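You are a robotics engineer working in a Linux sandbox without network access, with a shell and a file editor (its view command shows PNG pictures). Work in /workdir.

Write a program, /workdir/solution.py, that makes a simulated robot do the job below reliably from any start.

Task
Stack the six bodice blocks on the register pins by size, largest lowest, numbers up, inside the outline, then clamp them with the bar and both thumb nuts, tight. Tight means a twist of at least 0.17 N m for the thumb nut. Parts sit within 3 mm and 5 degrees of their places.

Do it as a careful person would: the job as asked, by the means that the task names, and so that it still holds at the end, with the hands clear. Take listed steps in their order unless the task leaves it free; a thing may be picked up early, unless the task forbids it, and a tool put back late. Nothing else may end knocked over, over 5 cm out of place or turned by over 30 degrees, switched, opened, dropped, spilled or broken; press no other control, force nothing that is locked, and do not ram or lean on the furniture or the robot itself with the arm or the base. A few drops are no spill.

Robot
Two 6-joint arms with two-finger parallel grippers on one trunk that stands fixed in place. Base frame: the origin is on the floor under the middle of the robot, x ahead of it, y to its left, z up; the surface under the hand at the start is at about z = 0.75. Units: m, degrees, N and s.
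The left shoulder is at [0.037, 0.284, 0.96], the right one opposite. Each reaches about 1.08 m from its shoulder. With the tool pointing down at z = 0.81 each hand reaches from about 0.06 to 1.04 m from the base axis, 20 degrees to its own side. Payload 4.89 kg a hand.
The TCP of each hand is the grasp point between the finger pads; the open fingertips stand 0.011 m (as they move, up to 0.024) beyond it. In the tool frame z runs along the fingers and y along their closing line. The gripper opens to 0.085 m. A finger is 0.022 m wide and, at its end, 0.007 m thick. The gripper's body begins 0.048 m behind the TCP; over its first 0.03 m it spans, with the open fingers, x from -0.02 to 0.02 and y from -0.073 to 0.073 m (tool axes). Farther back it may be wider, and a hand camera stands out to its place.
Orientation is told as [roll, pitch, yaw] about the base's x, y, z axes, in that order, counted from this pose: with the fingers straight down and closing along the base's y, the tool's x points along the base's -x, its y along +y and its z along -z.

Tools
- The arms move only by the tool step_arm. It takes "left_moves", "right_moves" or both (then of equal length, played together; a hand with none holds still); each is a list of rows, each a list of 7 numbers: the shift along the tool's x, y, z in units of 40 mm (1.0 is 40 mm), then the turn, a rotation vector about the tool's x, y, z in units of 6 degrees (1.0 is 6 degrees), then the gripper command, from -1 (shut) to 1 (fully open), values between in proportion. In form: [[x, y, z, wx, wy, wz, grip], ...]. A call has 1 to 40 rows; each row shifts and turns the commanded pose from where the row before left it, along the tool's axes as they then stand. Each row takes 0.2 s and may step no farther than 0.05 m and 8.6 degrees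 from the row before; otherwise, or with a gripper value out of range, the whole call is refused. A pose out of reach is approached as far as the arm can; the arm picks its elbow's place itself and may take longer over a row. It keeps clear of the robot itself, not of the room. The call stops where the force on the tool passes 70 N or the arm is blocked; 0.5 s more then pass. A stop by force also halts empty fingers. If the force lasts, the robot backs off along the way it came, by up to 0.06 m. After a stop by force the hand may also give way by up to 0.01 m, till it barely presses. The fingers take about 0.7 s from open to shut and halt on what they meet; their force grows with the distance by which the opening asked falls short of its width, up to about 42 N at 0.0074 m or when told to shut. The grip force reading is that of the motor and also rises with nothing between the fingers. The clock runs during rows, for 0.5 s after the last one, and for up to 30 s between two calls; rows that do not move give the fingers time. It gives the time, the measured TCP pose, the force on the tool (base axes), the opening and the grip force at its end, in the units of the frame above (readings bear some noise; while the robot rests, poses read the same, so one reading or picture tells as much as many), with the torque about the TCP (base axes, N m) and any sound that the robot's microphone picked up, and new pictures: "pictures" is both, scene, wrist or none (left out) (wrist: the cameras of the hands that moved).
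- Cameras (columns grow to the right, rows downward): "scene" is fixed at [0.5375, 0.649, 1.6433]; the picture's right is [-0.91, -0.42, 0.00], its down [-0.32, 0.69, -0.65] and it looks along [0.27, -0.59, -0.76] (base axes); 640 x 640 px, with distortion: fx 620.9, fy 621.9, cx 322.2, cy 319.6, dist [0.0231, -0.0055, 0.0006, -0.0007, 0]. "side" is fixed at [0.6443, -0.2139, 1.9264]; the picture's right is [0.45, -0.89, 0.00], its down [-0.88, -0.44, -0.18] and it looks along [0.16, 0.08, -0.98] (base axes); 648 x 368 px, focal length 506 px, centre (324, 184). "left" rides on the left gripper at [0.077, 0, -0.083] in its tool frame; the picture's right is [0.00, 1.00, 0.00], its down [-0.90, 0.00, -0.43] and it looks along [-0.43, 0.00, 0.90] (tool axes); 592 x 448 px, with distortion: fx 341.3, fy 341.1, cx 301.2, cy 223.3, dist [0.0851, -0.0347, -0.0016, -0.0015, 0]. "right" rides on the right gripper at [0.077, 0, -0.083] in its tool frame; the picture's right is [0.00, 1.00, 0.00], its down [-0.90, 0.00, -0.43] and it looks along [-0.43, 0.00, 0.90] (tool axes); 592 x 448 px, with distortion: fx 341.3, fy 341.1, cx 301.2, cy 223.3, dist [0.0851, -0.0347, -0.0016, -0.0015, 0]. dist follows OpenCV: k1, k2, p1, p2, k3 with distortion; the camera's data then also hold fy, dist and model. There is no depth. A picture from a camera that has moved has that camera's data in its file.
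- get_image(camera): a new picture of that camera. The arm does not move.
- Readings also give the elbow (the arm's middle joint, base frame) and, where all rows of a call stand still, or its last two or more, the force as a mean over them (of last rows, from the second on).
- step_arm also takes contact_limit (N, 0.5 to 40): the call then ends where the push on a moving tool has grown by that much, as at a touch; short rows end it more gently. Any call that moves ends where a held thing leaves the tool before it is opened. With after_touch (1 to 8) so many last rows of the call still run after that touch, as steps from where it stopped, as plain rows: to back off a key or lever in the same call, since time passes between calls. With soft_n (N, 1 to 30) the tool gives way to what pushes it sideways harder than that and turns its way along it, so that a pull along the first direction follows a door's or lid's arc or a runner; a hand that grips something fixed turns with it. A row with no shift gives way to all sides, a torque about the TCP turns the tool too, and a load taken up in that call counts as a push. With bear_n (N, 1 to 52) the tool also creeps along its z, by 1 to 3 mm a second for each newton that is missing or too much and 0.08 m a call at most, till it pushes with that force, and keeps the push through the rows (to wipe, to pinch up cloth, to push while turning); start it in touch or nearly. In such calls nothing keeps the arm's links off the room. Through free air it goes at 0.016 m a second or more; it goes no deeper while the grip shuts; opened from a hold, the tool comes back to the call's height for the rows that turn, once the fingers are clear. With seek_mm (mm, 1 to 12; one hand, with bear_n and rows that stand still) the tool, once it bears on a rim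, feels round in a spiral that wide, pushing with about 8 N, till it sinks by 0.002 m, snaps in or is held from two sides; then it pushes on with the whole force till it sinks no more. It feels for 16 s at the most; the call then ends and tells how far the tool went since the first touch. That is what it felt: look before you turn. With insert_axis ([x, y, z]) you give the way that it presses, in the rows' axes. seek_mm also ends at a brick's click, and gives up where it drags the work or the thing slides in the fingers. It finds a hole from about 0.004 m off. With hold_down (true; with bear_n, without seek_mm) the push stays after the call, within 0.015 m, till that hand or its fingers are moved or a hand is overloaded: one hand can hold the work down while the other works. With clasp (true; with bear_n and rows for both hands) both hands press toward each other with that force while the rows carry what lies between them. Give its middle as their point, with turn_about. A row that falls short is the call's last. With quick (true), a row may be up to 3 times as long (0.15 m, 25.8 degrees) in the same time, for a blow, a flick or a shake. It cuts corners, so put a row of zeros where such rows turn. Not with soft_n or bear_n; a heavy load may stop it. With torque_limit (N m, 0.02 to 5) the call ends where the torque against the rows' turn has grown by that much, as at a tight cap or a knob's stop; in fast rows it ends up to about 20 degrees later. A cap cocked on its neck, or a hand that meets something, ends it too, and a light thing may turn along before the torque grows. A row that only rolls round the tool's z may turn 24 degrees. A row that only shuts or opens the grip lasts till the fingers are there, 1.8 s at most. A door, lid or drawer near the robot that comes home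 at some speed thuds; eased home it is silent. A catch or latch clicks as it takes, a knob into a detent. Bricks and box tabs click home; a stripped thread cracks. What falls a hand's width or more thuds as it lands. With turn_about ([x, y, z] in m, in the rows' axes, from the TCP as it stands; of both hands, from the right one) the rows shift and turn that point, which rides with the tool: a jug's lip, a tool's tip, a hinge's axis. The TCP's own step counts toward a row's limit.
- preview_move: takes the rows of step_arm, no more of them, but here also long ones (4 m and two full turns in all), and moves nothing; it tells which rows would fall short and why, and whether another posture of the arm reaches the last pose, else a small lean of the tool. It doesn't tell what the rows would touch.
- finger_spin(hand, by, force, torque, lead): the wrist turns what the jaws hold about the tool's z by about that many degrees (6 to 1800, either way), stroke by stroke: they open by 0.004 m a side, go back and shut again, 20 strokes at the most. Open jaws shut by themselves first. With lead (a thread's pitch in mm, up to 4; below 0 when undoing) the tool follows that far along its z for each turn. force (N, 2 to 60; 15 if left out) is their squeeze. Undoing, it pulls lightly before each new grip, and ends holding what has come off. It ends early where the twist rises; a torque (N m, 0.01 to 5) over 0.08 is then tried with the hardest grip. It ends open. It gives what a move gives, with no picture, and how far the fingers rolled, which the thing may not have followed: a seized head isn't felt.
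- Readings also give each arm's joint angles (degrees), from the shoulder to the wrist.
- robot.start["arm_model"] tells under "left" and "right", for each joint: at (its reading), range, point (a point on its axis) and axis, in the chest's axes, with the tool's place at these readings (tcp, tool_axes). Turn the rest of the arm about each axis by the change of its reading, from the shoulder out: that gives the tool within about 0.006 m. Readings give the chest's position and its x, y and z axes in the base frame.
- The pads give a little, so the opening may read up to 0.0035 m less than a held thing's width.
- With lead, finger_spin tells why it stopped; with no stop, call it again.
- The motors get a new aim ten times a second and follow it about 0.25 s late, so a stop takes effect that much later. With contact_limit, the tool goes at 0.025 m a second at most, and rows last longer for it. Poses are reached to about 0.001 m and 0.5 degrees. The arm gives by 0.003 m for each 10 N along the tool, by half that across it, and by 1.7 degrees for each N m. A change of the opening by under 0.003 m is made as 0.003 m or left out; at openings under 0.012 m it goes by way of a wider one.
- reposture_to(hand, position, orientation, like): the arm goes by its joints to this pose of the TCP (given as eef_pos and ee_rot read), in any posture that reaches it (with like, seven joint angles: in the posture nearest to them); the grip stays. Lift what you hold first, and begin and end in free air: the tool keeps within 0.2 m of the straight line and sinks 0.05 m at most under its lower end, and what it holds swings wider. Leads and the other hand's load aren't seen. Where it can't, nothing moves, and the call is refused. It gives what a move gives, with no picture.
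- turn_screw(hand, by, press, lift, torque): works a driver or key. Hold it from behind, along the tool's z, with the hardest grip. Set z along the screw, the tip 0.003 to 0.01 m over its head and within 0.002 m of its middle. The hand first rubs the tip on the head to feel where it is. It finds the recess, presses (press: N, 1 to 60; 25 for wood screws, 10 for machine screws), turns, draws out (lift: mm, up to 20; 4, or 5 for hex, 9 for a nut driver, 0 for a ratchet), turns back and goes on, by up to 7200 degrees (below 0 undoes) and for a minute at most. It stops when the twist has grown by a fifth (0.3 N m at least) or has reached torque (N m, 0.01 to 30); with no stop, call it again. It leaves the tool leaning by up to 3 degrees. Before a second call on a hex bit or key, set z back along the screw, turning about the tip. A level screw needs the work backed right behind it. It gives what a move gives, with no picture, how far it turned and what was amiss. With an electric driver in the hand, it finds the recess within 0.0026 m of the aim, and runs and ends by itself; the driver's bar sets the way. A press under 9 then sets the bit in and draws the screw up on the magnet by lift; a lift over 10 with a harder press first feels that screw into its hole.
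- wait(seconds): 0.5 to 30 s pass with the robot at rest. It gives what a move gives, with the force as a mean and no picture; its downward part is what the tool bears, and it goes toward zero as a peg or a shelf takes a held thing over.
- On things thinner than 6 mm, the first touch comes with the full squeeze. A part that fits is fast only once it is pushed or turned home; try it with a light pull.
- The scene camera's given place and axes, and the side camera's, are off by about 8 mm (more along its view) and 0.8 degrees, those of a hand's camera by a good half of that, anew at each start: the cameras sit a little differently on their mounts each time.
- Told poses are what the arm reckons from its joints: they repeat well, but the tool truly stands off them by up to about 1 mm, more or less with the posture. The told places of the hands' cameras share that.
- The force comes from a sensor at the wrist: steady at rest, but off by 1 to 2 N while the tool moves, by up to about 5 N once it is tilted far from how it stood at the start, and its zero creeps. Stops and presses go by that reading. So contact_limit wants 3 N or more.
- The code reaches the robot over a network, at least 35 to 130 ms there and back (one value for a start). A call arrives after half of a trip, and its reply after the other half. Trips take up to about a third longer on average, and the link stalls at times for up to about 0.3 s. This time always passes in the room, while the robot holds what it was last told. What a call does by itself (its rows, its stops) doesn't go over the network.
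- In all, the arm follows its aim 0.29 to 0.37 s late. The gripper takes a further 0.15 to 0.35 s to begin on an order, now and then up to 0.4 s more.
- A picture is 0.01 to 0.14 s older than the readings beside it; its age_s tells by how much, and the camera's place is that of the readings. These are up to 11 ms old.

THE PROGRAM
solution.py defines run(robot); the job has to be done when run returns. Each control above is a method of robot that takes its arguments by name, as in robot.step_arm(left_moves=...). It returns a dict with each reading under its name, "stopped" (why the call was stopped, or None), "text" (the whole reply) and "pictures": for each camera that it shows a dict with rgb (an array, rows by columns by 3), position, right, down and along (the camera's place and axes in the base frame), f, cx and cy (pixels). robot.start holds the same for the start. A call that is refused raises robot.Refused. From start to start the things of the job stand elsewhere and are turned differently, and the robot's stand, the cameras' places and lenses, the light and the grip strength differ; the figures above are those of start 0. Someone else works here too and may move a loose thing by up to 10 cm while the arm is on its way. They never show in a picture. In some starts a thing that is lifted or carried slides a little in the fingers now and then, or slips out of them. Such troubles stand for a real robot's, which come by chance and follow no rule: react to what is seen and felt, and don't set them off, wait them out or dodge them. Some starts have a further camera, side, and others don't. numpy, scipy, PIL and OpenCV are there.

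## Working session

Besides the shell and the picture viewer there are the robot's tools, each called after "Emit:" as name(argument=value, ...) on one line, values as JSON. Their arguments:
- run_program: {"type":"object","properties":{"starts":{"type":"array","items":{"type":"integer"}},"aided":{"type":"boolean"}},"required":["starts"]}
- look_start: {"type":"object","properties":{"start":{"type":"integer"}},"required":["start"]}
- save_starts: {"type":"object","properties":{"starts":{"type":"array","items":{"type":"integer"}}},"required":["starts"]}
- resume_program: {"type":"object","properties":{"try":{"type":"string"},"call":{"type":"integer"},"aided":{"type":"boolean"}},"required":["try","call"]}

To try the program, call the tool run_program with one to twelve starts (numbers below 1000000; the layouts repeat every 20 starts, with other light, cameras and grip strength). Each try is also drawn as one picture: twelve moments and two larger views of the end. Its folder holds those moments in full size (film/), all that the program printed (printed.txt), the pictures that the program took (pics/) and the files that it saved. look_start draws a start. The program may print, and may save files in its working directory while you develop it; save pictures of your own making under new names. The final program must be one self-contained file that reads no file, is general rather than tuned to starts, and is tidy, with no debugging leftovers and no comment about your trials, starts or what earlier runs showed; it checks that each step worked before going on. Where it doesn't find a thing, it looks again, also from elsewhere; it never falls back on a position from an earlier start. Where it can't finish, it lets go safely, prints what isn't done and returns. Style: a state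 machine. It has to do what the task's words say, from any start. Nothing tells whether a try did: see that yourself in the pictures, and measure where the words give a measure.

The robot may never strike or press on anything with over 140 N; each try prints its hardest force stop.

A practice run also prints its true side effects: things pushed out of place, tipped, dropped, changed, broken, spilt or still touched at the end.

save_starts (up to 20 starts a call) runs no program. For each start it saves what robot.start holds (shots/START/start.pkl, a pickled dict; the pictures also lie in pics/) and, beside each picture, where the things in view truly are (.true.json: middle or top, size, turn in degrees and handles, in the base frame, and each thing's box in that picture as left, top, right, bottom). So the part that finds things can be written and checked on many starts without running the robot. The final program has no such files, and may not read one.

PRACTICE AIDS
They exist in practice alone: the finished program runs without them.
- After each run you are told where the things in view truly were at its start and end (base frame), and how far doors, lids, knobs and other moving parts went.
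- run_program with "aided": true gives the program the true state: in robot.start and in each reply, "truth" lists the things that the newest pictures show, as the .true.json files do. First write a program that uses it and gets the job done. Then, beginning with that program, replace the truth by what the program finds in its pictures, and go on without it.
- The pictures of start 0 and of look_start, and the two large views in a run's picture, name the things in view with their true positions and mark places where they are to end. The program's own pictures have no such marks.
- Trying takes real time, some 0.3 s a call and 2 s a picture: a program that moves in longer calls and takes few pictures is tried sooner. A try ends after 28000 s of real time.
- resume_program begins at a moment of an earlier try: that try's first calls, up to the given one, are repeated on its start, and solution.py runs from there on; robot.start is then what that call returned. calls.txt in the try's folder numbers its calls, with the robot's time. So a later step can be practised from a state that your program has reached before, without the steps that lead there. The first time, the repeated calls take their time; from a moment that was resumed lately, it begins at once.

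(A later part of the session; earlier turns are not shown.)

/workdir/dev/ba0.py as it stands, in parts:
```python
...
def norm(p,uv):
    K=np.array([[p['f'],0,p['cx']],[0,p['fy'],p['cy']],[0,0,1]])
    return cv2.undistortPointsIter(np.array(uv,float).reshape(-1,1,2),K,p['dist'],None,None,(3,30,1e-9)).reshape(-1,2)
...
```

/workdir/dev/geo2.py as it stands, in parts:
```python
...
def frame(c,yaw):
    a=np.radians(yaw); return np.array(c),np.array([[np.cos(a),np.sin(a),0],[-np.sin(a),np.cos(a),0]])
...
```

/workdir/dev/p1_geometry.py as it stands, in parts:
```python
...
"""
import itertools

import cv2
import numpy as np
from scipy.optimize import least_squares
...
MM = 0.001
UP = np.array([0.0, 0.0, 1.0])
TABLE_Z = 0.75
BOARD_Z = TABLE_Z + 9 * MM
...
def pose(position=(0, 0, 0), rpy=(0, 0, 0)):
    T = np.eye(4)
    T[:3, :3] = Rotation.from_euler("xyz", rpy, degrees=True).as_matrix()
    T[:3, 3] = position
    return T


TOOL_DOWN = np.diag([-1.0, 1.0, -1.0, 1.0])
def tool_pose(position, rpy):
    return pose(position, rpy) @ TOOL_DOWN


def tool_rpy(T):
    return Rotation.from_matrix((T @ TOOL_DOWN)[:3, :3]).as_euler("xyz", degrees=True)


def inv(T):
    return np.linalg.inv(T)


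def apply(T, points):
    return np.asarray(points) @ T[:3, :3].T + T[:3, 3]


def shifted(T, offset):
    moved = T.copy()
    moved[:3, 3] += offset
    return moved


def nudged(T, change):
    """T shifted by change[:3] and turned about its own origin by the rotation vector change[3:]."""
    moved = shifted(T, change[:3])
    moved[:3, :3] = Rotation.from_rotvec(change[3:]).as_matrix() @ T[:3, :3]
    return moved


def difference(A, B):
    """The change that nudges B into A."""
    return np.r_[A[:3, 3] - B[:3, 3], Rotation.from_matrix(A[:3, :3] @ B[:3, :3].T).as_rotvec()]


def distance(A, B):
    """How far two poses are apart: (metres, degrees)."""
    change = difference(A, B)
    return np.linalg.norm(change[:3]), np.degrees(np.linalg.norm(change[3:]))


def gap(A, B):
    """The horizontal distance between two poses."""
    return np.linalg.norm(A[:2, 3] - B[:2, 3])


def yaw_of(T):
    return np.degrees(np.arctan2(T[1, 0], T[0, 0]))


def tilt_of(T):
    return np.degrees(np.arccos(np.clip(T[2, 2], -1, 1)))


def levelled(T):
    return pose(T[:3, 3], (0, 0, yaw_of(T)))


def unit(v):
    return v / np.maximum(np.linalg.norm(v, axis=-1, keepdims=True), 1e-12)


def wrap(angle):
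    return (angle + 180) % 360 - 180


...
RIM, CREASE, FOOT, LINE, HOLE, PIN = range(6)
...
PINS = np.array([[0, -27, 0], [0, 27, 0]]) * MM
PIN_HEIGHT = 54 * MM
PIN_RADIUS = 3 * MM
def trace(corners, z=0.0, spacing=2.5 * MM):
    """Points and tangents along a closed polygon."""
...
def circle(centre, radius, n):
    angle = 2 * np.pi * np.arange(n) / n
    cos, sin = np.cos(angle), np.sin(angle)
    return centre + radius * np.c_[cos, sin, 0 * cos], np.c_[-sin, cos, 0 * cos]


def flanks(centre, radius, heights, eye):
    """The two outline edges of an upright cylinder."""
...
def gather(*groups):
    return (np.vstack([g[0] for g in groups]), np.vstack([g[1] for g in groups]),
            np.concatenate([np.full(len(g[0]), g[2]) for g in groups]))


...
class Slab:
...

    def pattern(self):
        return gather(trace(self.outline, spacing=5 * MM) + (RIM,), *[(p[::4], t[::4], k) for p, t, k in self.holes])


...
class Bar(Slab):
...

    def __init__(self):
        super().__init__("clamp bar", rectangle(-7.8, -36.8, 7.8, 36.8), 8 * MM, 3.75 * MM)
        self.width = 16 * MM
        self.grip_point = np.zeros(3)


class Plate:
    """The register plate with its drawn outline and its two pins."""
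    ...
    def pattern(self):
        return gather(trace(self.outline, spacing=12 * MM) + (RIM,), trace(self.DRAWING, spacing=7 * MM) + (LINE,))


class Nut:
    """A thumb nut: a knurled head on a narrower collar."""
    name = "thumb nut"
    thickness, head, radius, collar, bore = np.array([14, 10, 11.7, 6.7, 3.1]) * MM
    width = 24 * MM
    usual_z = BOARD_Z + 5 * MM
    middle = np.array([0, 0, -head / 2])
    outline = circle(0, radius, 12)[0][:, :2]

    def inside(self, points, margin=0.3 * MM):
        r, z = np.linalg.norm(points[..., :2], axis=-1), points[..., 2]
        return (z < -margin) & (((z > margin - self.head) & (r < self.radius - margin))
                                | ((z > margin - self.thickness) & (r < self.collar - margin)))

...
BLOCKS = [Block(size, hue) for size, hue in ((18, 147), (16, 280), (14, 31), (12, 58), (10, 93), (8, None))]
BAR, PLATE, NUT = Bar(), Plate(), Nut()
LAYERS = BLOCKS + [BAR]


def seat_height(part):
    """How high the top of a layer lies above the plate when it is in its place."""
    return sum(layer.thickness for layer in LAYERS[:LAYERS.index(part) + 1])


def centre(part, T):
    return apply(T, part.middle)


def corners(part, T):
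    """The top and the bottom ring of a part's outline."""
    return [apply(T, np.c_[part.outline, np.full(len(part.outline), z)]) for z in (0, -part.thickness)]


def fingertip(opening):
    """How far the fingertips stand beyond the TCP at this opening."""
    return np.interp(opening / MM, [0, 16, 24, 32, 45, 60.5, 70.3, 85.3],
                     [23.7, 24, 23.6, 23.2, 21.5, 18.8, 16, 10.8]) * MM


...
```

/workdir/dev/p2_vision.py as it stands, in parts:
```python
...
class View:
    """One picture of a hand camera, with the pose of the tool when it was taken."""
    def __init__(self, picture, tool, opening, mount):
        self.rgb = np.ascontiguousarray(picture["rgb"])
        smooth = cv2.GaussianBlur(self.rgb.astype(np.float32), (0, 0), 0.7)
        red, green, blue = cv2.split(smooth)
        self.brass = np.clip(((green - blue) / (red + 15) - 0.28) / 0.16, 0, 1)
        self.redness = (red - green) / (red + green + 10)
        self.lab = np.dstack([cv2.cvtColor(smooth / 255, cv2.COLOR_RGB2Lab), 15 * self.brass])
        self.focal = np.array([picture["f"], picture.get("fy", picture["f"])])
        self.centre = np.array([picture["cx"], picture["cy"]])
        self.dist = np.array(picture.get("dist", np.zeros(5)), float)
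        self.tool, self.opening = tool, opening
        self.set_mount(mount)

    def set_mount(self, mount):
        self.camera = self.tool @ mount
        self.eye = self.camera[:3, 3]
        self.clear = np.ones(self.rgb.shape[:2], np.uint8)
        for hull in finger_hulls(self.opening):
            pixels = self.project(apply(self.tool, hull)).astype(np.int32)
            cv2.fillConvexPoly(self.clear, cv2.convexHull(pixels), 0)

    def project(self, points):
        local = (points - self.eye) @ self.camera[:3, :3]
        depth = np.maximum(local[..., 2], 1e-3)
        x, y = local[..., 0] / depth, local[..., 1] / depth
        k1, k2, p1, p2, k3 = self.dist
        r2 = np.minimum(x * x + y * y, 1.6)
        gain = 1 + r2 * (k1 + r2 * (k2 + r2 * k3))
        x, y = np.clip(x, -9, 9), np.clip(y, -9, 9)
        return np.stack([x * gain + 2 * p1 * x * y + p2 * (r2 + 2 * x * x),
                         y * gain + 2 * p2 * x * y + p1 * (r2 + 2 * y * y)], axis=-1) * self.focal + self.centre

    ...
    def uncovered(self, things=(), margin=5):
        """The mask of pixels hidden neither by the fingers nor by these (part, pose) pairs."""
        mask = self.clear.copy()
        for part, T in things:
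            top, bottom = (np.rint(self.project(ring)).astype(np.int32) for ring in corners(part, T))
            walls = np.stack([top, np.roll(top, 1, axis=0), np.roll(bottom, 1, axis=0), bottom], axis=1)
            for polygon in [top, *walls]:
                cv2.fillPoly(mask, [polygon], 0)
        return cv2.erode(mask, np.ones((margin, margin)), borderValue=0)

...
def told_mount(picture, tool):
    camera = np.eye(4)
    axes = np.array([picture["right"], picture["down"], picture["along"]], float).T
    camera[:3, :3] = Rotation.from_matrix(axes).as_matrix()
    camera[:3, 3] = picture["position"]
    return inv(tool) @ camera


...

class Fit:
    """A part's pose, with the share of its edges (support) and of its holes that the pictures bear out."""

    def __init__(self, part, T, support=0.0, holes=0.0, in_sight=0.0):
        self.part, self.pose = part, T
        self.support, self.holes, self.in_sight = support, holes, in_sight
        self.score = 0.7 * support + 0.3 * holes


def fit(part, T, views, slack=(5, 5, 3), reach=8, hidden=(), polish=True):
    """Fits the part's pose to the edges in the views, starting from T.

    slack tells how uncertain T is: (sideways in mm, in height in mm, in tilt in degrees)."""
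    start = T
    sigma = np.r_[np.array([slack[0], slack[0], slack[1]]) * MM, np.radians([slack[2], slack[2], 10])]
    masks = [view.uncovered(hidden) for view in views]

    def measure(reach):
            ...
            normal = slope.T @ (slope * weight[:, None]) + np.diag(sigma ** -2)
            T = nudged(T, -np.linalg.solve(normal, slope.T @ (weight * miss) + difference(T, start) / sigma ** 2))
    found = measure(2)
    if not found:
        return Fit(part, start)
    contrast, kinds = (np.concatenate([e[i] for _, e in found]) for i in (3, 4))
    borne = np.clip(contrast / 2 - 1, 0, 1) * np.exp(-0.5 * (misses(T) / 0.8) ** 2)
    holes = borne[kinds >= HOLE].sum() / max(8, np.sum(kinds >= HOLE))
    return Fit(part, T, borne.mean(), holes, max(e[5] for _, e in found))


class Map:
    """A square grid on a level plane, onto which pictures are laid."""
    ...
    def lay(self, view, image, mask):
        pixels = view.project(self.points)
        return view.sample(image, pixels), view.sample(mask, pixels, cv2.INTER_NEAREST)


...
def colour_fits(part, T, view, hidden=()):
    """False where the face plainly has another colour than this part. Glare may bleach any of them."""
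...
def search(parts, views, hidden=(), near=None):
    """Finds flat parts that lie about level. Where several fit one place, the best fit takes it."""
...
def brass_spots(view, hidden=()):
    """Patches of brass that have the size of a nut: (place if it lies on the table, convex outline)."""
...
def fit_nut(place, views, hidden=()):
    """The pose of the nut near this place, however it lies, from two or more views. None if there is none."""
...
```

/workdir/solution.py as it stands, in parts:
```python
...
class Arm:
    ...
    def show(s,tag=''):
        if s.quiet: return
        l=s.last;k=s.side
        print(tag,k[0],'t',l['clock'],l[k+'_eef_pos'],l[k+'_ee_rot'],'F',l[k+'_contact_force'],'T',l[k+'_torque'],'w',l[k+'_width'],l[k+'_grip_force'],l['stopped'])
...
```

```bash
cd /workdir; python3 - <<'E'
s=open('dev/p1_geometry.py').read()
s=s.replace("np.array([14, 10, 11.7, 6.7, 3.1])","np.array([14, 9.5, 11.2, 7, 3.1])")
s=s.replace('''    """A thumb nut: a knurled head on a narrower collar."""
    name = "thumb nut"
''','''    """A thumb nut: a knurled head on a narrower collar."""
''')
s=s.replace('''    def inside(self, points, margin=0.3 * MM):''','''    def __init__(self, name):
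        self.name = name

    def inside(self, points, margin=0.3 * MM):''')
s=s.replace('''BAR, PLATE, NUT = Bar(), Plate(), Nut()
LAYERS = BLOCKS + [BAR]
''','''BAR, PLATE = Bar(), Plate()
LAYERS = BLOCKS + [BAR]
NUTS = [Nut("first thumb nut"), Nut("second thumb nut")]
NUT = NUTS[0]
''')
old=s[s.index('    def __init__(self):\n        self.rim = trace(self.outline, -1'):s.index('    def pattern(self):\n        return gather(trace(self.outline, spacing=12')]
new='''    def __init__(self, loaded=False, top_pins=(0, 1)):
        self.loaded, self.top_pins = loaded, top_pins
        self.rim = trace(self.outline, -1 * MM, 5 * MM)
        self.drawing = trace(self.DRAWING)

    def edges(self, eye):
        def facing(points, tangents):
            return np.sum(np.cross(tangents, UP) * (eye - points), axis=1) / eye[2]

        far = facing(*self.rim) < 0
        bare = facing(*self.drawing) > (-0.1 if self.loaded else -np.inf)
        pins = [flanks(PINS[i], PIN_RADIUS, np.arange(45, 53) * MM, eye) + (PIN,) for i in self.top_pins]
        return gather((self.rim[0][far], self.rim[1][far], RIM),
                      (self.drawing[0][bare], self.drawing[1][bare], LINE), *pins)

'''
s=s.replace(old,new)
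s=s.replace("import itertools\n","import itertools\nfrom collections import Counter, namedtuple\nfrom enum import Enum, auto\n")
s=s.replace('''def nudged(T, change):''','''def raised(T, height):
    """T lifted to this height, unless it is higher already."""
    return shifted(T, UP * max(0.0, height - T[2, 3]))


def backed(T, length):
    """The tool pose T drawn back along its fingers."""
    return shifted(T, -length * T[:3, 2])


def nudged(T, change):''')
s+='''

def hand_points(opening):
    """Points that fill the fingers, the gripper's body and the camera, in the tool frame."""
    half, tip = opening / 2 / MM, fingertip(opening) / MM
    boxes = [(-11, 11, half, half + 7, tip - 15, tip), (-12, 12, half, half + 14, tip - 35, tip - 15),
             (-20, 20, 0, half + 30, -48, tip - 42), (-38, 38, 0, 73, -110, -55), (40, 112, 0, 28, -120, -68)]
    axes = [[np.linspace(a, b, 2 + int((b - a) / 8)) for a, b in zip(box[::2], box[1::2])] for box in boxes]
    points = np.vstack([list(itertools.product(*box)) for box in axes]) * MM
    return np.vstack([points, points * [1, -1, 1]])
'''
open('dev/p1_geometry.py','w').write(s)

s=open('dev/p2_vision.py').read()
old=s[s.index('class Fit:'):s.index('def fit(part')]
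new='''class Fit:
    """A part's pose, and how far the pictures bear it out: all its edges (support), those of its holes
    or pins, and its edges in the picture that agrees least (worst). All run from 0 to 1."""

    def __init__(self, part, T, support=0.0, holes=0.0, worst=0.0, in_sight=0.0):
        self.part, self.pose = part, T
        self.support, self.holes, self.worst, self.in_sight = support, holes, worst, in_sight
        self.score = 0.7 * support + 0.3 * holes
        self.sure = support > 0.55 and worst > 0.4


'''
s=s.replace(old,new)
s=s.replace('''    return Fit(part, T, borne.mean(), holes, max(e[5] for _, e in found))
''','''    by_view = np.split(borne, np.cumsum([len(e[0]) for _, e in found]))
    worst = min((share.mean() for share in by_view if len(share) >= 15), default=0.0)
    return Fit(part, T, borne.mean(), holes, worst, max(e[5] for _, e in found))


def best_fit(part, starts, views, slack=(5, 5, 5), reach=8, hidden=()):
    """The fit from the first of these poses if it is plainly right, else the best one from any of them."""
    first = fit(part, starts[0], views, slack, reach, hidden)
    if first.score > 0.78 or len(starts) == 1:
        return first
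    best = max((fit(part, T, views, slack, reach, hidden) for T in starts[1:]), key=lambda f: f.score)
    return best if best.score > first.score + 0.03 else first
''')
s+='''

class Relief:
    """How high things stand around a place: bare table or board by its colour, and the known parts."""

    def __init__(self, place, things, views=(), unseen=BOARD_Z, hidden=()):
        self.grid = Map(place[:2] - 0.2, place[:2] + 0.2, BOARD_Z, 1 * MM)
        votes, bare = np.zeros((2, *self.grid.points.shape[:2]))
        for view in views:
            plain = view.uncovered([*things, *hidden]) * (view.brass < 0.3)
            redness, seen = self.grid.lay(view, view.redness, plain)
            votes += seen
            bare += seen * (redness > 0.13)
        height = np.where(votes == 0, unseen, np.where(bare >= votes / 2, TABLE_Z, BOARD_Z))
        self.height = cv2.medianBlur(height.astype(np.float32), 5)
        for part, T in things:
            self.add(np.vstack(corners(part, T)))
            for pin in PINS if part is PLATE else ():
                self.add(apply(T, circle(pin + PIN_HEIGHT * UP, 2.5 * PIN_RADIUS, 8)[0]))

    def cells(self, points):
        return np.rint((points[:, :2] - self.grid.low) / self.grid.cell).astype(np.int32)

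    def add(self, points):
        top = cv2.fillConvexPoly(np.zeros_like(self.height), cv2.convexHull(self.cells(points)), points[:, 2].max())
        np.maximum(self.height, top, out=self.height)

    def clearance(self, points):
        x, y = np.clip(self.cells(points), 0, min(self.height.shape) - 1).T
        return np.min(points[:, 2] - self.height[y, x])
'''
open('dev/p2_vision.py','w').write(s)
E
cat > dev/p3_arm.py <<'E'


# ---------------------------------------------------------------------------------------------
# Moving
# ---------------------------------------------------------------------------------------------

class Setback(Exception):
    """A step did not go as it should have."""


class Arm:
    """One arm with its gripper and camera. aim is the commanded pose of the tool, tool the measured one."""
    OPEN = 85 * MM
    SAFE_Z = TABLE_Z + 135 * MM
    UPPER_ARM, FOREARM, SIDE_STEP, WRIST, HAND = 0.425, 0.3922, 0.1337, 0.0997, 0.2421

    def __init__(self, robot, side):
        self.robot, self.side = robot, side
        self.sign = 1 if side == "left" else -1
        self.root = np.add(robot.start["chest position"], robot.start["arm_model"][side]["point"][0])
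        self.note(robot.start)
        self.aim, self.jaw = self.tool, self.OPEN
        self.mount = told_mount(robot.start["pictures"][side], self.tool)

    def note(self, reply):
        self.reply = reply
        self.tool = tool_pose(reply[f"{self.side}_eef_pos"], reply[f"{self.side}_ee_rot"])
        self.opening = reply[f"{self.side}_width"]

    def joints(self, T):
        """The heading of the arm, the bend of its elbow and the roll of its wrist at a tool pose."""
        wrist = T[:3, 3] - self.HAND * T[:3, 2] - self.root
        offset = np.arcsin(min(1.0, self.SIDE_STEP / np.hypot(*wrist[:2])))
        heading = np.arctan2(wrist[1], wrist[0]) + self.sign * offset
        ahead = np.array([np.cos(heading), np.sin(heading), 0])
        link = unit(np.cross(T[:3, 2], [-ahead[1], ahead[0], 0]))
        span = wrist - self.WRIST * link
        cosine = ((span @ ahead) ** 2 + span[2] ** 2 - self.UPPER_ARM ** 2 - self.FOREARM ** 2) \
            / (2 * self.UPPER_ARM * self.FOREARM)
        return np.degrees([heading, np.arccos(np.clip(cosine, -1, 1)), np.arctan2(-T[:3, 1] @ link, -T[:3, 0] @ link)])

    def strain(self, *poses):
        """How awkward the worst of these tool poses is: 0 when easy, infinite when out of reach."""
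        _, elbows, rolls = np.array([self.joints(T) for T in poses]).T
        if elbows.min() < 14 or abs(rolls).max() > 167:
            return np.inf
        return 0.4 * max(0, 35 - elbows.min()) + abs(rolls).max() / 30

    def within_reach(self, T):
        """T drawn in toward the shoulder until the arm reaches it."""
        for _ in range(60):
            if self.joints(T)[1] >= 14:
                break
            T = shifted(T, 5 * MM * unit((self.root - T[:3, 3]) * [1, 1, 0]))
        return T

    def heading_to(self, place):
        return self.joints(tool_pose(place, (0, 0, 0)))[0]

    def vantage(self, target, roll=0, pitch=0, turn=0, away=0.24):
        """A tool pose from which the camera looks at the target, pitched forward as far as reach demands."""
        for lean in range(0, 31, 5):
            T = pose(target, (0, 0, self.heading_to(target))) @ pose(rpy=(0, -lean, 0)) \
                @ tool_pose((0, 0, 0), (roll, pitch, turn))
            T = raised(T @ pose(-self.mount[:3, 3] - away * self.mount[:3, 2]), self.SAFE_Z)
            if self.joints(T)[1] >= 20:
                break
        return self.within_reach(T)

    def coordinates(self, T):
        """A tool pose as position, lean (a level rotation vector) and yaw, the way the wrist is wound."""
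        up = -T[:3, 2]
        lean = unit(np.cross(UP, up)) * np.arccos(np.clip(up[2], -1, 1))
        yaw = yaw_of(nudged(T, np.r_[0, 0, 0, -lean]) @ TOOL_DOWN)
        heading, _, roll = self.joints(T)
        return np.r_[T[:3, 3], np.degrees(lean[:2]), heading + roll + wrap(yaw - heading - roll)]

    def rows(self, goal, step):
        first, last = self.coordinates(self.aim), self.coordinates(goal)
        count = max(1, np.linalg.norm((last - first)[:3]) / step, np.linalg.norm((last - first)[3:]) / 7.5)
        path = [nudged(tool_pose(c[:3], (0, 0, c[5])), np.r_[0, 0, 0, np.radians(c[3:5]), 0])
                for c in np.linspace(first, last, int(np.ceil(count)) + 1)]
        return [difference(inv(A) @ B, np.eye(4)) for A, B in zip(path, path[1:])]

    def send(self, changes, **options):
        """Plays small changes of pose as rows. Tells why they were stopped, or None."""
        grip = float(np.clip(2 * self.jaw / self.OPEN - 1, -1, 1))
        rows = [[*(c[:3] / 0.04).tolist(), *(np.degrees(c[3:]) / 6).tolist(), grip] for c in changes]
        while rows:
            batch, rows = rows[:40], rows[40:]
            self.note(self.robot.step_arm(**{f"{self.side}_moves": batch}, **options))
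            if self.reply["stopped"]:
                self.aim = self.tool
                break
        return self.reply["stopped"]

    def move(self, goal, step=0.04, rest=0, **options):
        """Goes straight to the goal. Tells why it was stopped on the way, or None."""
        stopped = self.send(self.rows(goal, step) + [np.zeros(6)] * rest, **options)
        if not stopped:
            self.aim = goal
        return stopped

    def go(self, goal, step=0.04, rest=0, **options):
        """Goes straight to the goal through free air."""
        stopped = self.move(goal, step, rest, **options)
        metres, degrees = distance(self.tool, goal)
        if stopped or metres > 8 * MM or degrees > 5:
            self.aim = self.tool
            raise Setback(f"the {self.side} arm did not get there: {stopped or 'it fell short'}")

    def rise(self):
        if self.aim[2, 3] < self.SAFE_Z - 2 * MM:
            self.go(shifted(self.aim, UP * min(0.02, self.SAFE_Z - self.aim[2, 3])), step=0.01)
        if self.aim[2, 3] < self.SAFE_Z - 2 * MM:
            self.go(self.within_reach(raised(self.aim, self.SAFE_Z)), step=0.02)

    def travel(self, goal, **options):
        """Goes to the goal over the top of everything."""
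        self.rise()
        if goal[2, 3] < self.SAFE_Z - 2 * MM:
            self.go(self.within_reach(raised(goal, self.SAFE_Z)))
            options["step"] = 0.02
        self.go(goal, **options)

    def look(self, goal, direct=False):
        (self.go if direct else self.travel)(goal, rest=2, pictures="wrist")
        return View(self.reply["pictures"][self.side], self.tool, self.opening, self.mount)

    def set_jaw(self, opening):
        if opening != self.jaw:
            self.jaw = opening
            self.send([np.zeros(6)] * 2)

    def park(self):
        spot = tool_pose(self.root + [0.42, 0.08 * self.sign, 0.1], (0, 0, 0))
        if gap(self.aim, spot) > 0.01:
            self.travel(raised(self.within_reach(raised(self.aim, self.SAFE_Z + 0.06)), self.SAFE_Z))
            self.travel(spot)
E
cat > dev/p4_job.py <<'E'


# ---------------------------------------------------------------------------------------------
# The job
# ---------------------------------------------------------------------------------------------

class State(Enum):
    SURVEY = auto()
    CHOOSE = auto()
    FIND = auto()
    PICK = auto()
    PLACE = auto()
    SET_DOWN = auto()
    CHECK = auto()
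    PRESS = auto()
    TIGHTEN = auto()
    RECOVER = auto()
    FINISH = auto()
    END = auto()


# grip is the tool's pose in the part's frame; rest is where to set the part down for a better grip, or None.
Plan = namedtuple("Plan", "arm grip rest")

NUT_ENTRY = 4 * MM
THREAD_PITCH_MM = 1.0
NUT_TORQUE = 0.25


def grips(part):
    """Ways to take the part, as (cost, grip)."""
    tip = fingertip(part.width)
    if part in NUTS:
        for turn, pitch, short in itertools.product(range(0, 360, 10), range(-50, 51, 5), (0, 1.5, 3, 4.5)):
            grip = backed(tool_pose(part.middle, (0, pitch, turn)), tip - (3.5 + abs(pitch) / 20 - short) * MM)
            yield pitch ** 2 / 60 + 3 * short, grip
    else:
        for turn, pitch, slide, short in itertools.product((90, -90), range(-24, 25, 4), (0, -6, 6), (1, 2, 3.2)):
            point = part.grip_point + np.array([0, slide, short]) * MM - part.thickness * UP
            yield abs(pitch) + 2 * abs(slide) + 5 * (short - 1), backed(tool_pose(point, (0, pitch, turn)), tip)


def wide_for(part):
    return part.width + 14 * MM


class Job:
    def __init__(self, robot):
        self.robot = robot
        self.arms = [Arm(robot, side) for side in ("left", "right")]
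        self.arm = self.arms[0]
        self.where = {}
        self.homes = {}
        self.placed = []
        self.pin_of = {}
        self.tight = set()
        self.tries = Counter()
        self.part = self.plan = self.held = self.relief = None

    def run(self):
        steps = {State.SURVEY: self.survey, State.CHOOSE: self.choose, State.FIND: self.find,
                 State.PICK: self.pick, State.PLACE: self.place, State.SET_DOWN: self.set_down,
                 State.CHECK: self.check, State.PRESS: self.press, State.TIGHTEN: self.tighten,
                 State.RECOVER: self.recover, State.FINISH: self.finish}
        state = State.SURVEY
        while state is not State.END:
            self.tries[self.part, state] += 1
            if self.tries[self.part, state] > 10:
                state = State.FINISH
            try:
                state = steps[state]()
            except (Setback, self.robot.Refused) as trouble:
                print(f"{state.name.lower()}: {trouble}")
                state = State.END if state is State.FINISH else State.RECOVER

    # What is known ---------------------------------------------------------------------------

    def seat(self, part):
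        """Where a layer belongs, or where a nut sits when it has just been put on its pin."""
        if part in LAYERS:
            return self.where[PLATE] @ pose(seat_height(part) * UP)
        return self.where[PLATE] @ pose(PINS[self.pin_of[part]] + (PIN_HEIGHT - NUT_ENTRY + part.thickness) * UP)

    def things(self, *but):
        return [(part, T) for part, T in self.where.items() if part not in but]

    def in_hand(self, view):
        return [] if self.held is None else [(self.part, view.tool @ self.held)]

    def move_plate(self, T):
        """Notes the plate's pose; what is on it goes along."""
        shift = T @ inv(self.where.get(PLATE, T))
        self.where[PLATE] = T
        for part in self.placed:
            self.where[part] = shift @ self.where[part]

    def take_turn(self, arm):
        """Makes this arm the working one, with the other out of its way."""
        if arm is not self.arm:
            self.arm.park()
            self.arm = arm
        return arm

    def nearest_arm(self, place):
        T = tool_pose(place, (0, 0, 0))
        return max(self.arms, key=lambda arm: 0.08 * (arm is self.arm) - np.linalg.norm(place[:2] - arm.root[:2])
                   + (arm.joints(T)[1] > 25))

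    # Looking ---------------------------------------------------------------------------------

    def sweep(self, arm):
        """Pictures of this arm's half of the table."""
        spots = [(0.62, 0.5), (0.62, 0.32), (0.62, 0.14), (0.84, 0.14), (0.84, 0.32), (0.84, 0.5)]
        if arm.sign < 0:
            spots = [(x, 0.18 - y) for x, y in spots]
        return [arm.look(arm.vantage(np.array([x, y, BOARD_Z]), pitch=12, away=0.32)) for x, y in spots]

    def note_parts(self, views):
        """Notes all loose parts that these views show."""
        loose = [part for part in LAYERS if part not in self.placed]
        found = search([PLATE] + loose, views)
        if PLATE in found:
            self.move_plate(found.pop(PLATE))
        self.where.update(found)
        spots = np.array([spot for view in views for spot, _ in brass_spots(view, self.things(PLATE, *self.loose_nuts()))])
        for nut in self.loose_nuts():
            if len(spots):
                near = np.linalg.norm(spots[:, None] - spots, axis=2) < 0.018
                crowd = near[np.argmax(near.sum(axis=1))]
                self.where[nut] = pose(np.median(spots[crowd], axis=0) - nut.middle)
                spots = spots[~crowd]

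    def loose_nuts(self):
        return [nut for nut in NUTS if nut not in self.placed]

    def close_views(self, place):
        arm = self.take_turn(self.nearest_arm(place))
        arm.rise()
        arm.set_jaw(arm.OPEN)
        angles = [(-22, 5, 0), (22, 5, 0)] + [(0, -5, 110), (0, -5, -110)] * (self.part in NUTS)
        return [arm.look(arm.vantage(place, *angle)) for angle in angles]

    def recognise(self, views):
        """Notes the pose of the part in work if these views show it near its last place."""
        part, last = self.part, self.where[self.part]
        if part in NUTS:
            others = self.things(PLATE, *self.loose_nuts())
            spots = [spot for view in views for spot, _ in brass_spots(view, others)]
            for spot in sorted(spots, key=lambda spot: np.linalg.norm(spot - centre(part, last)))[:1]:
                found = fit_nut(spot, views, others)
                if found and found.support > 0.45:
                    self.where[part] = found.pose
                    return True
            return False
        found = fit(part, last, views, (5, 5, 5))
        if found.score < 0.7:
            guess = search([part], views, near=last[:3, 3]).get(part, last)
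            found = best_fit(part, [guess] + self.tipped(part, guess), views, (8, 8, 10))
        if found.sure and all(colour_fits(part, found.pose, view) for view in views):
            self.where[part] = found.pose
            return True
        return False

    @staticmethod
    def tipped(part, T):
        angles = itertools.product((-20, -10, 0, 10, 20), repeat=2)
        return [T @ pose(part.middle, (roll, pitch, 0)) @ pose(-part.middle) for roll, pitch in angles]

    def fit_plate(self, views):
        """Notes the pose of the plate if these views show it, even if it has been moved."""
        taken = [self.pin_of[nut] for nut in self.placed if nut in NUTS]
        model = Plate(bool(self.placed), [pin for pin in (0, 1) if pin not in taken])
        for view in views:
            view.cover(self.in_hand(view))
        found = fit(model, self.where[PLATE], views, (5, 2, 0.3))
        if not found.sure:
            guess = search([PLATE], views, near=self.where[PLATE][:3, 3]).get(PLATE, self.where[PLATE])
            found = fit(model, guess, views, (5, 2, 0.3))
        if found.sure:
            self.move_plate(found.pose)
        return found.sure

    def fit_held(self, view):
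        """Notes how the part lies in the fingers."""
        self.check_grip()
        slides = [self.held] + [pose((x * MM, 0, z * MM)) @ nudged(self.held, np.radians([0, 0, 0, 0, turn, 0]))
                                for x in (-10, -5, 0, 5, 10) for z in (-3, 3) for turn in (-20, -10, 0, 10, 20)]
        view.cover(())
        found = best_fit(self.part, [view.tool @ held for held in slides], [view], (3, 3, 8), 8)
        if found.support > 0.45:
            self.held = inv(view.tool) @ found.pose
        return found.support > 0.45

    def check_grip(self):
        if abs(self.arm.opening - self.part.width) > 6 * MM:
            raise Setback(f"the {self.part.name} is not in the fingers")

    # Planning --------------------------------------------------------------------------------

    def berth(self, arm, grip, relief):
        """The easiest pose in which the part can go on the pins with this grip, as (cost, pose)."""
        part, options = self.part, []
        turns = range(0, 360, 15) if part in NUTS else (0, 180) if part is BAR else (0,)
        for turn in turns:
            seat = self.seat(part) @ pose(rpy=(0, 0, turn))
            options.append((arm.strain(seat @ grip, self.above_pins(seat) @ grip), turn, seat))
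        for cost, _, seat in sorted(options):
            if cost < np.inf and (part in LAYERS or relief.clearance(apply(seat @ grip, self.hand)) > 2 * MM):
                return cost, seat
        return np.inf, None

    def above_pins(self, seat):
        return raised(seat, self.where[PLATE][2, 3] + PIN_HEIGHT + self.part.thickness + 6 * MM)

    def takes(self, T, relief):
        """Reachable and unobstructed ways to take the part lying at T, the best first: (cost, arm, grip)."""
        options = []
        for cost, grip in self.grips:
            tool = T @ grip
            lean = 180 - tilt_of(tool)
            if lean < 52:
                options.append((cost + lean ** 2 / 60 + 10 * max(0, -tool[2, 0]), len(options), grip))
        for cost, _, grip in sorted(options):
            tool = T @ grip
            if relief is None or relief.clearance(apply(tool, self.hand)) > 0.6 * MM:
                for arm in self.arms:
                    strain = arm.strain(tool, backed(tool, 0.035))
                    if strain < np.inf:
                        yield cost, cost + strain + 2 * (arm is not self.arm), arm, grip

    def direct_plan(self, T, relief):
        best_cost, best = np.inf, None
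        for least, cost, arm, grip in self.takes(T, relief):
            if least >= best_cost:
                break
            if cost < best_cost:
                cost += self.berth(arm, grip, self.stack_relief)[0]
                if cost < best_cost:
                    best_cost, best = cost, Plan(arm, grip, None)
        return best

    def rests(self):
        """Poses in which the part could be set down to be taken anew."""
        part, T = self.part, self.where[self.part]
        if part in NUTS:
            middle = centre(part, T)
            return [pose(middle + 3 * MM * UP, (0, 90, turn)) @ pose(-part.middle) for turn in range(0, 360, 45)]
        places = [(part, levelled(T))] + [(layer, self.homes[layer]) for layer in [part] + self.placed]
        return [pose(apply(home, layer.middle * [1, 1, 0]), (0, 0, yaw_of(home) + turn)) @ pose(-part.middle * [1, 1, 0])
                for layer, home in places for turn in (0, 18, -18, 180, 162, 198)]

    def make_plan(self):
        part, T = self.part, self.where[self.part]
        self.grips = list(grips(part))
        self.hand = np.vstack([hand_points(wide_for(part)), hand_points(part.width)])
        self.stack_relief = Relief(self.where[PLATE][:3, 3], self.things(part))
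        plan = self.direct_plan(T, self.relief)
        if plan:
            return plan
        takes = sorted(self.takes(T, self.relief), key=lambda take: take[1])
        for rest in self.rests():
            if self.direct_plan(rest, None):
                for _, _, arm, grip in takes:
                    tool = rest @ grip
                    if tilt_of(tool) > 130 and arm.strain(tool, backed(tool, 0.035)) < np.inf:
                        return Plan(arm, grip, rest)
        raise Setback(f"there is no way to take the {part.name}")

    # The states ------------------------------------------------------------------------------

    def survey(self):
        """Calibrates both hand cameras and finds the parts."""
        angles = [(0, 22, 60), (0, 0, 120), (0, -15, 55), (20, 0, 0), (0, 22, -60), (0, 0, -120), (-20, -5, -20)]
        seen = []
        for arm in self.arms[::-1]:
            self.take_turn(arm)
            level = self.sweep(arm)
            middle = np.array([0.74, 0.09 + 0.2 * arm.sign, BOARD_Z])
            turned = [arm.look(arm.vantage(middle, *angle, away=0.25)) for angle in angles]
            mount = calibrate(level + turned, arm.mount)
            if mount is None:
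                raise Setback(f"the {arm.side} camera could not be calibrated")
            arm.mount = mount
            for view in level:
                view.set_mount(mount)
            seen += level
        self.note_parts(seen)
        self.homes = dict(self.where)
        if PLATE not in self.where:
            raise Setback("the register plate is not to be seen")
        return State.CHOOSE

    def choose(self):
        """Takes up the next thing to be done."""
        for part in LAYERS + NUTS:
            self.part = part
            if part in NUTS:
                self.pin_of.setdefault(part, NUTS.index(part))
            if part not in self.placed:
                return State.FIND
            if part in NUTS and part not in self.tight:
                return State.TIGHTEN
        return State.FINISH

    def find(self):
        """Looks at the part from close by, and over the whole table if it is gone, and plans the grip."""
        for attempt in range(3):
            if self.part in self.where:
                views = self.close_views(centre(self.part, self.where[self.part]))
                if self.recognise(views):
                    break
            self.note_parts([view for arm in self.arms for view in self.sweep(self.take_turn(arm))])
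        else:
            raise Setback(f"the {self.part.name} is not to be seen")
        T = self.where[self.part]
        lowest = np.vstack(corners(self.part, T))[:, 2].min()
        self.relief = Relief(T[:3, 3], self.things(self.part), views, np.clip(lowest, TABLE_Z, BOARD_Z), [(self.part, T)])
        self.plan = self.make_plan()
        return State.PICK

    def pick(self):
        """Takes a last look at the part, grips it and lifts it."""
        part, (arm, grip, rest) = self.part, self.plan
        self.take_turn(arm).rise()
        arm.set_jaw(wide_for(part))
        tool = self.where[part] @ grip
        views = [arm.look(arm.within_reach(backed(tool, 0.08))), arm.look(backed(tool, 0.03), direct=True)]
        found = fit(part, self.where[part], views, (2, 1.5, 1), 5)
        if not found.sure:
            return State.FIND
        self.where[part] = found.pose
        tool = found.pose @ grip
        arm.go(backed(tool, 0.018), step=0.01)
        if arm.move(tool, step=3 * MM, contact_limit=5):
            if distance(arm.tool, tool)[0] > 3.5 * MM:
                raise Setback(f"the fingers met something beside the {part.name}")
            arm.go(backed(arm.tool, 1 * MM))
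        arm.set_jaw(0)
        self.held = inv(arm.tool) @ found.pose
        self.check_grip()
        arm.rise()
        self.check_grip()
        return State.PLACE if rest is None else State.SET_DOWN

    def place(self):
        """Measures the plate and the part in the fingers, and slides the part onto the pins."""
        part, arm = self.part, self.arm
        seat = self.berth(arm, inv(self.held), self.stack_relief)[1]
        if seat is None:
            return State.SET_DOWN
        turn = inv(self.seat(part)) @ seat
        over = raised(seat @ inv(self.held), arm.SAFE_Z)
        over = tool_pose(over[:3, 3], (0, 0, arm.coordinates(over)[5])) if part in NUTS else over
        over[:2, 3] += over[:2, 1] * (over[:3, 1] @ (seat[:3, 3] - over[:3, 3]))
        views = [arm.look(arm.within_reach(shifted(over, over[:3, :3] @ [-0.02, side, 0] * [1, 1, 0])))
                 for side in (-0.07, 0.07)]
        if not self.fit_plate(views):
            raise Setback("the register plate is not to be seen")
        if not self.fit_held(views[-1]):
            return State.SET_DOWN
        if gap(self.seat(part), seat) > 0.02 or self.berth(arm, inv(self.held), self.stack_relief)[1] is None:
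            return State.PLACE

        last_held = self.held
        view = arm.look(self.above_pins(self.seat(part) @ turn) @ inv(self.held))
        if not (self.fit_plate(views + [view]) and self.fit_held(view)) or gap(self.held, last_held) > 5 * MM:
            return State.PLACE
        seat = self.seat(part) @ turn
        hover, home = self.above_pins(seat) @ inv(self.held), seat @ inv(self.held)
        arm.go(shifted(hover, -3 * MM * UP), step=5 * MM, rest=1)
        entered = shifted(hover, -(6 * MM + NUT_ENTRY + 2 * MM) * UP)
        arm.move(entered, step=1 * MM, contact_limit=4)
        self.check_grip()
        if hover[2, 3] - arm.tool[2, 3] < 8.5 * MM:
            arm.go(hover, step=5 * MM)
            return State.PLACE
        if part in LAYERS:
            arm.move(shifted(home, -1 * MM * UP), step=3 * MM, contact_limit=8)
        self.let_go()
        return State.CHECK

    def let_go(self):
        arm = self.arm
        self.where[self.part] = arm.tool @ self.held
        self.held = None
        arm.set_jaw(wide_for(self.part))
        arm.go(backed(arm.aim, 0.015), step=5 * MM)
        arm.rise()

    def set_down(self):
        """Puts the part in the fingers down on the table, to be taken anew."""
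        arm = self.arm
        for rest in [self.plan.rest, self.where[self.part]]:
            if rest is not None:
                for tool in (rest @ inv(self.held), rest @ self.plan.grip):
                    if arm.strain(tool) < np.inf:
                        arm.travel(arm.within_reach(shifted(tool, 0.025 * UP)))
                        arm.move(shifted(tool, -0.012 * UP), step=3 * MM, contact_limit=4)
                        self.let_go()
                        return State.FIND
        raise Setback(f"there is no place to put the {self.part.name} down")

    def check(self):
        """Sees whether the part sits in its place."""
        part = self.part
        views = self.close_views(self.seat(part)[:3, 3])
        self.placed.append(part)
        seen = self.fit_plate(views)
        self.placed.remove(part)
        if not seen:
            raise Setback("the register plate is not to be seen")
        seat = self.seat(part)
        rises = np.arange(0, self.above_pins(seat)[2, 3] - seat[2, 3], 4 * MM)
        found = best_fit(part, [shifted(seat, rise * UP) for rise in rises], views, (2, 3, 5), 5)
        height = found.pose[2, 3] - seat[2, 3]
        if not found.sure or gap(found.pose, seat) > 3 * MM:
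            return State.FIND
        self.where[part] = found.pose
        if height > 2.5 * MM or (part in LAYERS and tilt_of(found.pose) > 3):
            return State.PRESS if part in LAYERS else State.FIND
        self.placed.append(part)
        return State.CHOOSE

    def press(self):
        """Pushes a layer that hangs on the pins down, with shut fingers between the pins."""
        arm, seat = self.arm, self.seat(self.part)
        tools = [backed(seat @ tool_pose((0, 0, 0), (0, pitch, turn)), fingertip(0))
                 for pitch in (0, -10, 10) for turn in (90, -90)]
        tool = next((T for T in tools if arm.strain(T, shifted(T, 0.05 * UP)) < np.inf), None)
        if tool is None:
            return State.FIND
        arm.set_jaw(0)
        arm.travel(raised(tool, self.where[PLATE][2, 3] + PIN_HEIGHT + fingertip(0) + 0.012))
        arm.move(tool, step=3 * MM, contact_limit=12)
        arm.rise()
        return State.CHECK

    def tighten(self):
        """Spins the nut down its pin until it takes the torque."""
        nut = self.part
        top = self.where[nut][:3, 3]
        arm = self.take_turn(self.nearest_arm(top))
        arm.rise()
        arm.set_jaw(wide_for(nut))
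        tool = backed(tool_pose(top - 7.5 * MM * UP, (0, 0, arm.heading_to(top))), fingertip(nut.width))
        arm.travel(backed(tool, 0.018))
        if arm.move(tool, step=3 * MM, contact_limit=5):
            raise Setback(f"the fingers met something beside the {nut.name}")
        for _ in range(3):
            arm.note(self.robot.finger_spin(hand=arm.side, by=1800, lead=THREAD_PITCH_MM, torque=NUT_TORQUE))
            arm.aim = arm.tool
            if arm.reply["fingers rolled"] < 1700:
                break
        arm.jaw = arm.opening
        arm.rise()
        self.where[nut] = shifted(self.where[nut], -6 * MM * UP)
        self.tight.add(nut)
        return State.CHOOSE

    def recover(self):
        """Gets the hand free after a setback and takes up the work again."""
        arm = self.arm
        if self.held is not None and abs(arm.opening - self.part.width) < 6 * MM:
            arm.rise()
            return State.PLACE if self.tries[self.part, State.RECOVER] < 3 else State.SET_DOWN
        if self.held is not None:
            self.where[self.part] = arm.tool @ self.held
            self.where[self.part][2, 3] = self.part.usual_z
            self.held = None
        arm.set_jaw(max(arm.jaw, wide_for(self.part) if self.part else arm.OPEN))
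        arm.rise()
        return State.CHOOSE if PLATE in self.where else State.SURVEY

    def finish(self):
        """Lets go, clears the hands and reports."""
        left = [f"{part.name} is not in place" for part in LAYERS + NUTS if part not in self.placed]
        left += [f"{nut.name} is not tight" for nut in NUTS if nut not in self.tight]
        print("Not done: " + "; ".join(left) if left else "Done: the stack is clamped and both nuts are tight.")
        if self.held is not None:
            self.set_down()
        self.arm.park()
        return State.END


def run(robot):
    Job(robot).run()
E
python3 - <<'E'
s=open('/workdir/dev/p2_vision.py').read()
s=s.replace('''        self.tool, self.opening = tool, opening
        self.set_mount(mount)
''','''        self.tool, self.opening, self.carried = tool, opening, ()
        self.set_mount(mount)
''')
s=s.replace('''    def project(self, points):''','''    def cover(self, carried):
        """Tells which (part, pose) pairs the hand carried in front of the camera."""
        self.carried = carried

    def project(self, points):''')
s=s.replace("        for part, T in things:\n            top, bottom","        for part, T in [*things, *self.carried]:\n            top, bottom")
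open('/workdir/dev/p2_vision.py','w').write(s)
E
cat > dev/debug.py <<'E'


# ---- development hooks (not part of the final program) ----
import pickle, time, traceback
np.set_printoptions(suppress=True, linewidth=200)
_log = open("log.txt", "w")
def L(*a): print(*a, file=_log, flush=True)
def ps(T): return f"{(T[:3,3]*1000).round(1)} yaw {yaw_of(T):.1f} tilt {tilt_of(T):.1f}"
def d6(A, B): return (difference(A, B) * np.r_[[1000]*3, [57.3]*3]).round(1)
SHOTS = []; CALLS = [0]; JOB = [None]; STATE = ['']; DEPTH = [0]
_note = Arm.note
def note(self, reply):
    _note(self, reply); CALLS[0] += reply is not self.robot.start
Arm.note = note
_move = Arm.move
def move(self, goal, step=0.04, rest=0, **o):
    r = _move(self, goal, step, rest, **o)
    if r or step < 0.006:
        R = self.reply; s = self.side
        L(f"    #{CALLS[0]} {s[0]} t{R['clock']:.0f} to {(goal[:3,3]*1000).round(1)} err {d6(self.tool, goal)} F {R[s+'_contact_force']} w {self.opening} {o.get('contact_limit','')} {r or ''}")
    return r
Arm.move = move
_look = Arm.look
def look(self, goal, direct=False):
    v = _look(self, goal, direct); v.n = len(SHOTS)
    pic = dict(self.reply["pictures"][self.side]); pic['rgb'] = cv2.imencode('.jpg', v.rgb, [cv2.IMWRITE_JPEG_QUALITY, 97, cv2.IMWRITE_JPEG_SAMPLING_FACTOR, cv2.IMWRITE_JPEG_SAMPLING_FACTOR_444])[1]
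    j = JOB[0]
    SHOTS.append(dict(pic=pic, tool=v.tool, w=v.opening, mount=self.mount, side=self.side, tag=STATE[0], where={p.name: T for p, T in j.where.items()}, held=j.held, part=j.part and j.part.name, placed=[p.name for p in j.placed], truth=self.reply.get('truth')))
    return v
Arm.look = look
def _wrapfit(name):
    f = globals()[name]
    def g(*a, **k):
        DEPTH[0] += 1
        try: r = f(*a, **k)
        finally: DEPTH[0] -= 1
        if not DEPTH[0]:
            views = [x for x in a if isinstance(x, list) and x and isinstance(x[0], View)]
            ns = [v.n for v in views[0]] if views else ''
            if isinstance(r, Fit):
                T0 = a[1][0] if name == 'best_fit' else a[1] if name == 'fit' else r.pose
                L(f"    {name} {r.part.name} {ns} sup {r.support:.2f} h {r.holes:.2f} w {r.worst:.2f} vis {r.in_sight:.2f} {ps(r.pose)} d {d6(r.pose, T0)}")
            elif isinstance(r, dict): L(f"    search {ns}", *[f"\n       {p.name} {ps(T)}" for p, T in r.items()])
            else: L(f"    {name} {ns} none")
        return r
    globals()[name] = g
for _n in ('fit', 'best_fit', 'fit_nut', 'search'): _wrapfit(_n)
_cal = calibrate
def calibrate(views, mount):
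    m = _cal(views, mount); L("    calibrated", m is not None and d6(m, mount)); return m
def _wrapstate(name):
    f = getattr(Job, name)
    def g(self):
        STATE[0] = name; t = time.process_time()
        L(f"{name.upper()} {self.part and self.part.name} #{CALLS[0]} t{self.arm.reply['clock']:.0f}")
        try: r = f(self)
        except Exception as e: L("  !!", repr(e)); raise
        if name == 'find' and r is State.PICK:
            p = self.plan; tool = self.where[self.part] @ p.grip
            L(f"    plan {p.arm.side} rpy {tool_rpy(tool).round()} grip {tool_rpy(p.grip).round()} {(p.grip[:3,3]*1000).round(1)} joints {p.arm.joints(tool).round()} rest {p.rest is not None and ps(p.rest)} cpu {time.process_time()-t:.1f}")
        return r
    setattr(Job, name, g)
for _n in ('survey', 'find', 'pick', 'place', 'set_down', 'check', 'press', 'tighten', 'recover', 'finish'): _wrapstate(_n)
def run(robot):
    spin = robot.finger_spin
    def finger_spin(**k):
        r = spin(**k); L("    spin", k, r['text'][:900].replace('\n', ' | ')); return r
    robot.finger_spin = finger_spin
    JOB[0] = Job(robot)
    try: JOB[0].run()
    except Exception: L(traceback.format_exc()); print(traceback.format_exc()[-600:])
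    finally: pickle.dump(SHOTS, open('shots.pkl', 'wb'))
E
cat > build.sh <<'E'
#!/bin/sh
cd /workdir; cat dev/p[0-9]_*.py > solution.py
[ "$1" = final ] || cat dev/debug.py >> solution.py
python3 -m py_compile solution.py && wc -l solution.py
E
chmod +x build.sh; ./build.sh
```

```text
1377 solution.py
```

Emit:
run_program(starts=[0])

```text
start 0: the program ran to its end; ended at 1425 s after 629 calls; force stops 0; side effects: none; picture: runs/008_start0/film.png
truly, at the start (base frame, m): register plate middle [0.835, 0.092, 0.785], turned -94.0 degrees; bodice block middle [0.849, 0.32, 0.77], turned -92.0 degrees; bodice block middle [0.808, -0.05, 0.77], turned -91.0 degrees; bodice block middle [0.85, 0.232, 0.77], turned -88.0 degrees; bodice block middle [0.808, -0.233, 0.77], turned -90.0 degrees; bodice block middle [0.844, 0.417, 0.77], turned -87.0 degrees; bodice block middle [0.806, -0.138, 0.77], turned -86.0 degrees; clamp bar middle [0.743, 0.279, 0.771], turned 1.0 degrees; thumb nut middle [0.716, 0.107, 0.757], turned 68.0 degrees; thumb nut middle [0.705, -0.074, 0.766], turned -105.0 degrees; top rail middle [0.738, -0.425, 0.772], turned -90.0 degrees; binding reel middle [0.841, -0.342, 0.786], turned 0.0 degrees; nut parts board middle [0.778, -0.142, 0.758], turned -89.0 degrees; binding reel middle [0.841, -0.396, 0.786], turned 0.0 degrees; binding reel middle [0.841, -0.45, 0.786], turned 0.0 degrees; reel parts board middle [0.798, -0.45, 0.758], turned -90.0 degrees
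truly, at the end (base frame, m): register plate middle [0.835, 0.092, 0.785], turned -94.0 degrees; bodice block middle [0.843, 0.091, 0.769], turned -93.0 degrees; bodice block middle [0.842, 0.091, 0.775], turned -94.0 degrees; bodice block middle [0.842, 0.092, 0.781], turned -94.0 degrees; bodice block middle [0.842, 0.093, 0.787], turned -94.0 degrees; bodice block middle [0.841, 0.094, 0.793], turned -94.0 degrees; bodice block middle [0.841, 0.095, 0.799], turned -93.0 degrees; clamp bar middle [0.834, 0.101, 0.812], turned -93.0 degrees; thumb nut middle [0.716, 0.107, 0.757], turned 68.0 degrees; thumb nut middle [0.705, -0.074, 0.766], turned -105.0 degrees; top rail middle [0.738, -0.425, 0.772], turned -90.0 degrees; end knob middle [0.738, -0.568, 0.769], turned -90.0 degrees; reel parts board middle [0.798, -0.45, 0.758], turned -90.0 degrees
find: the clamp bar is not to be seen
find: the clamp bar is not to be seen
find: the clamp bar is not to be seen
find: the clamp bar is not to be seen
find: the right arm did not get there: it fell short
find: the clamp bar is not to be seen
find: the clamp bar is not to be seen
find: the left arm did not get there: it fell short
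find: the clamp bar is not to be seen
Not done: clamp bar is not in place; first thumb nut is not in place; second thumb nut is not in place; first thumb nut is not tight; second thumb nut is not tight
```

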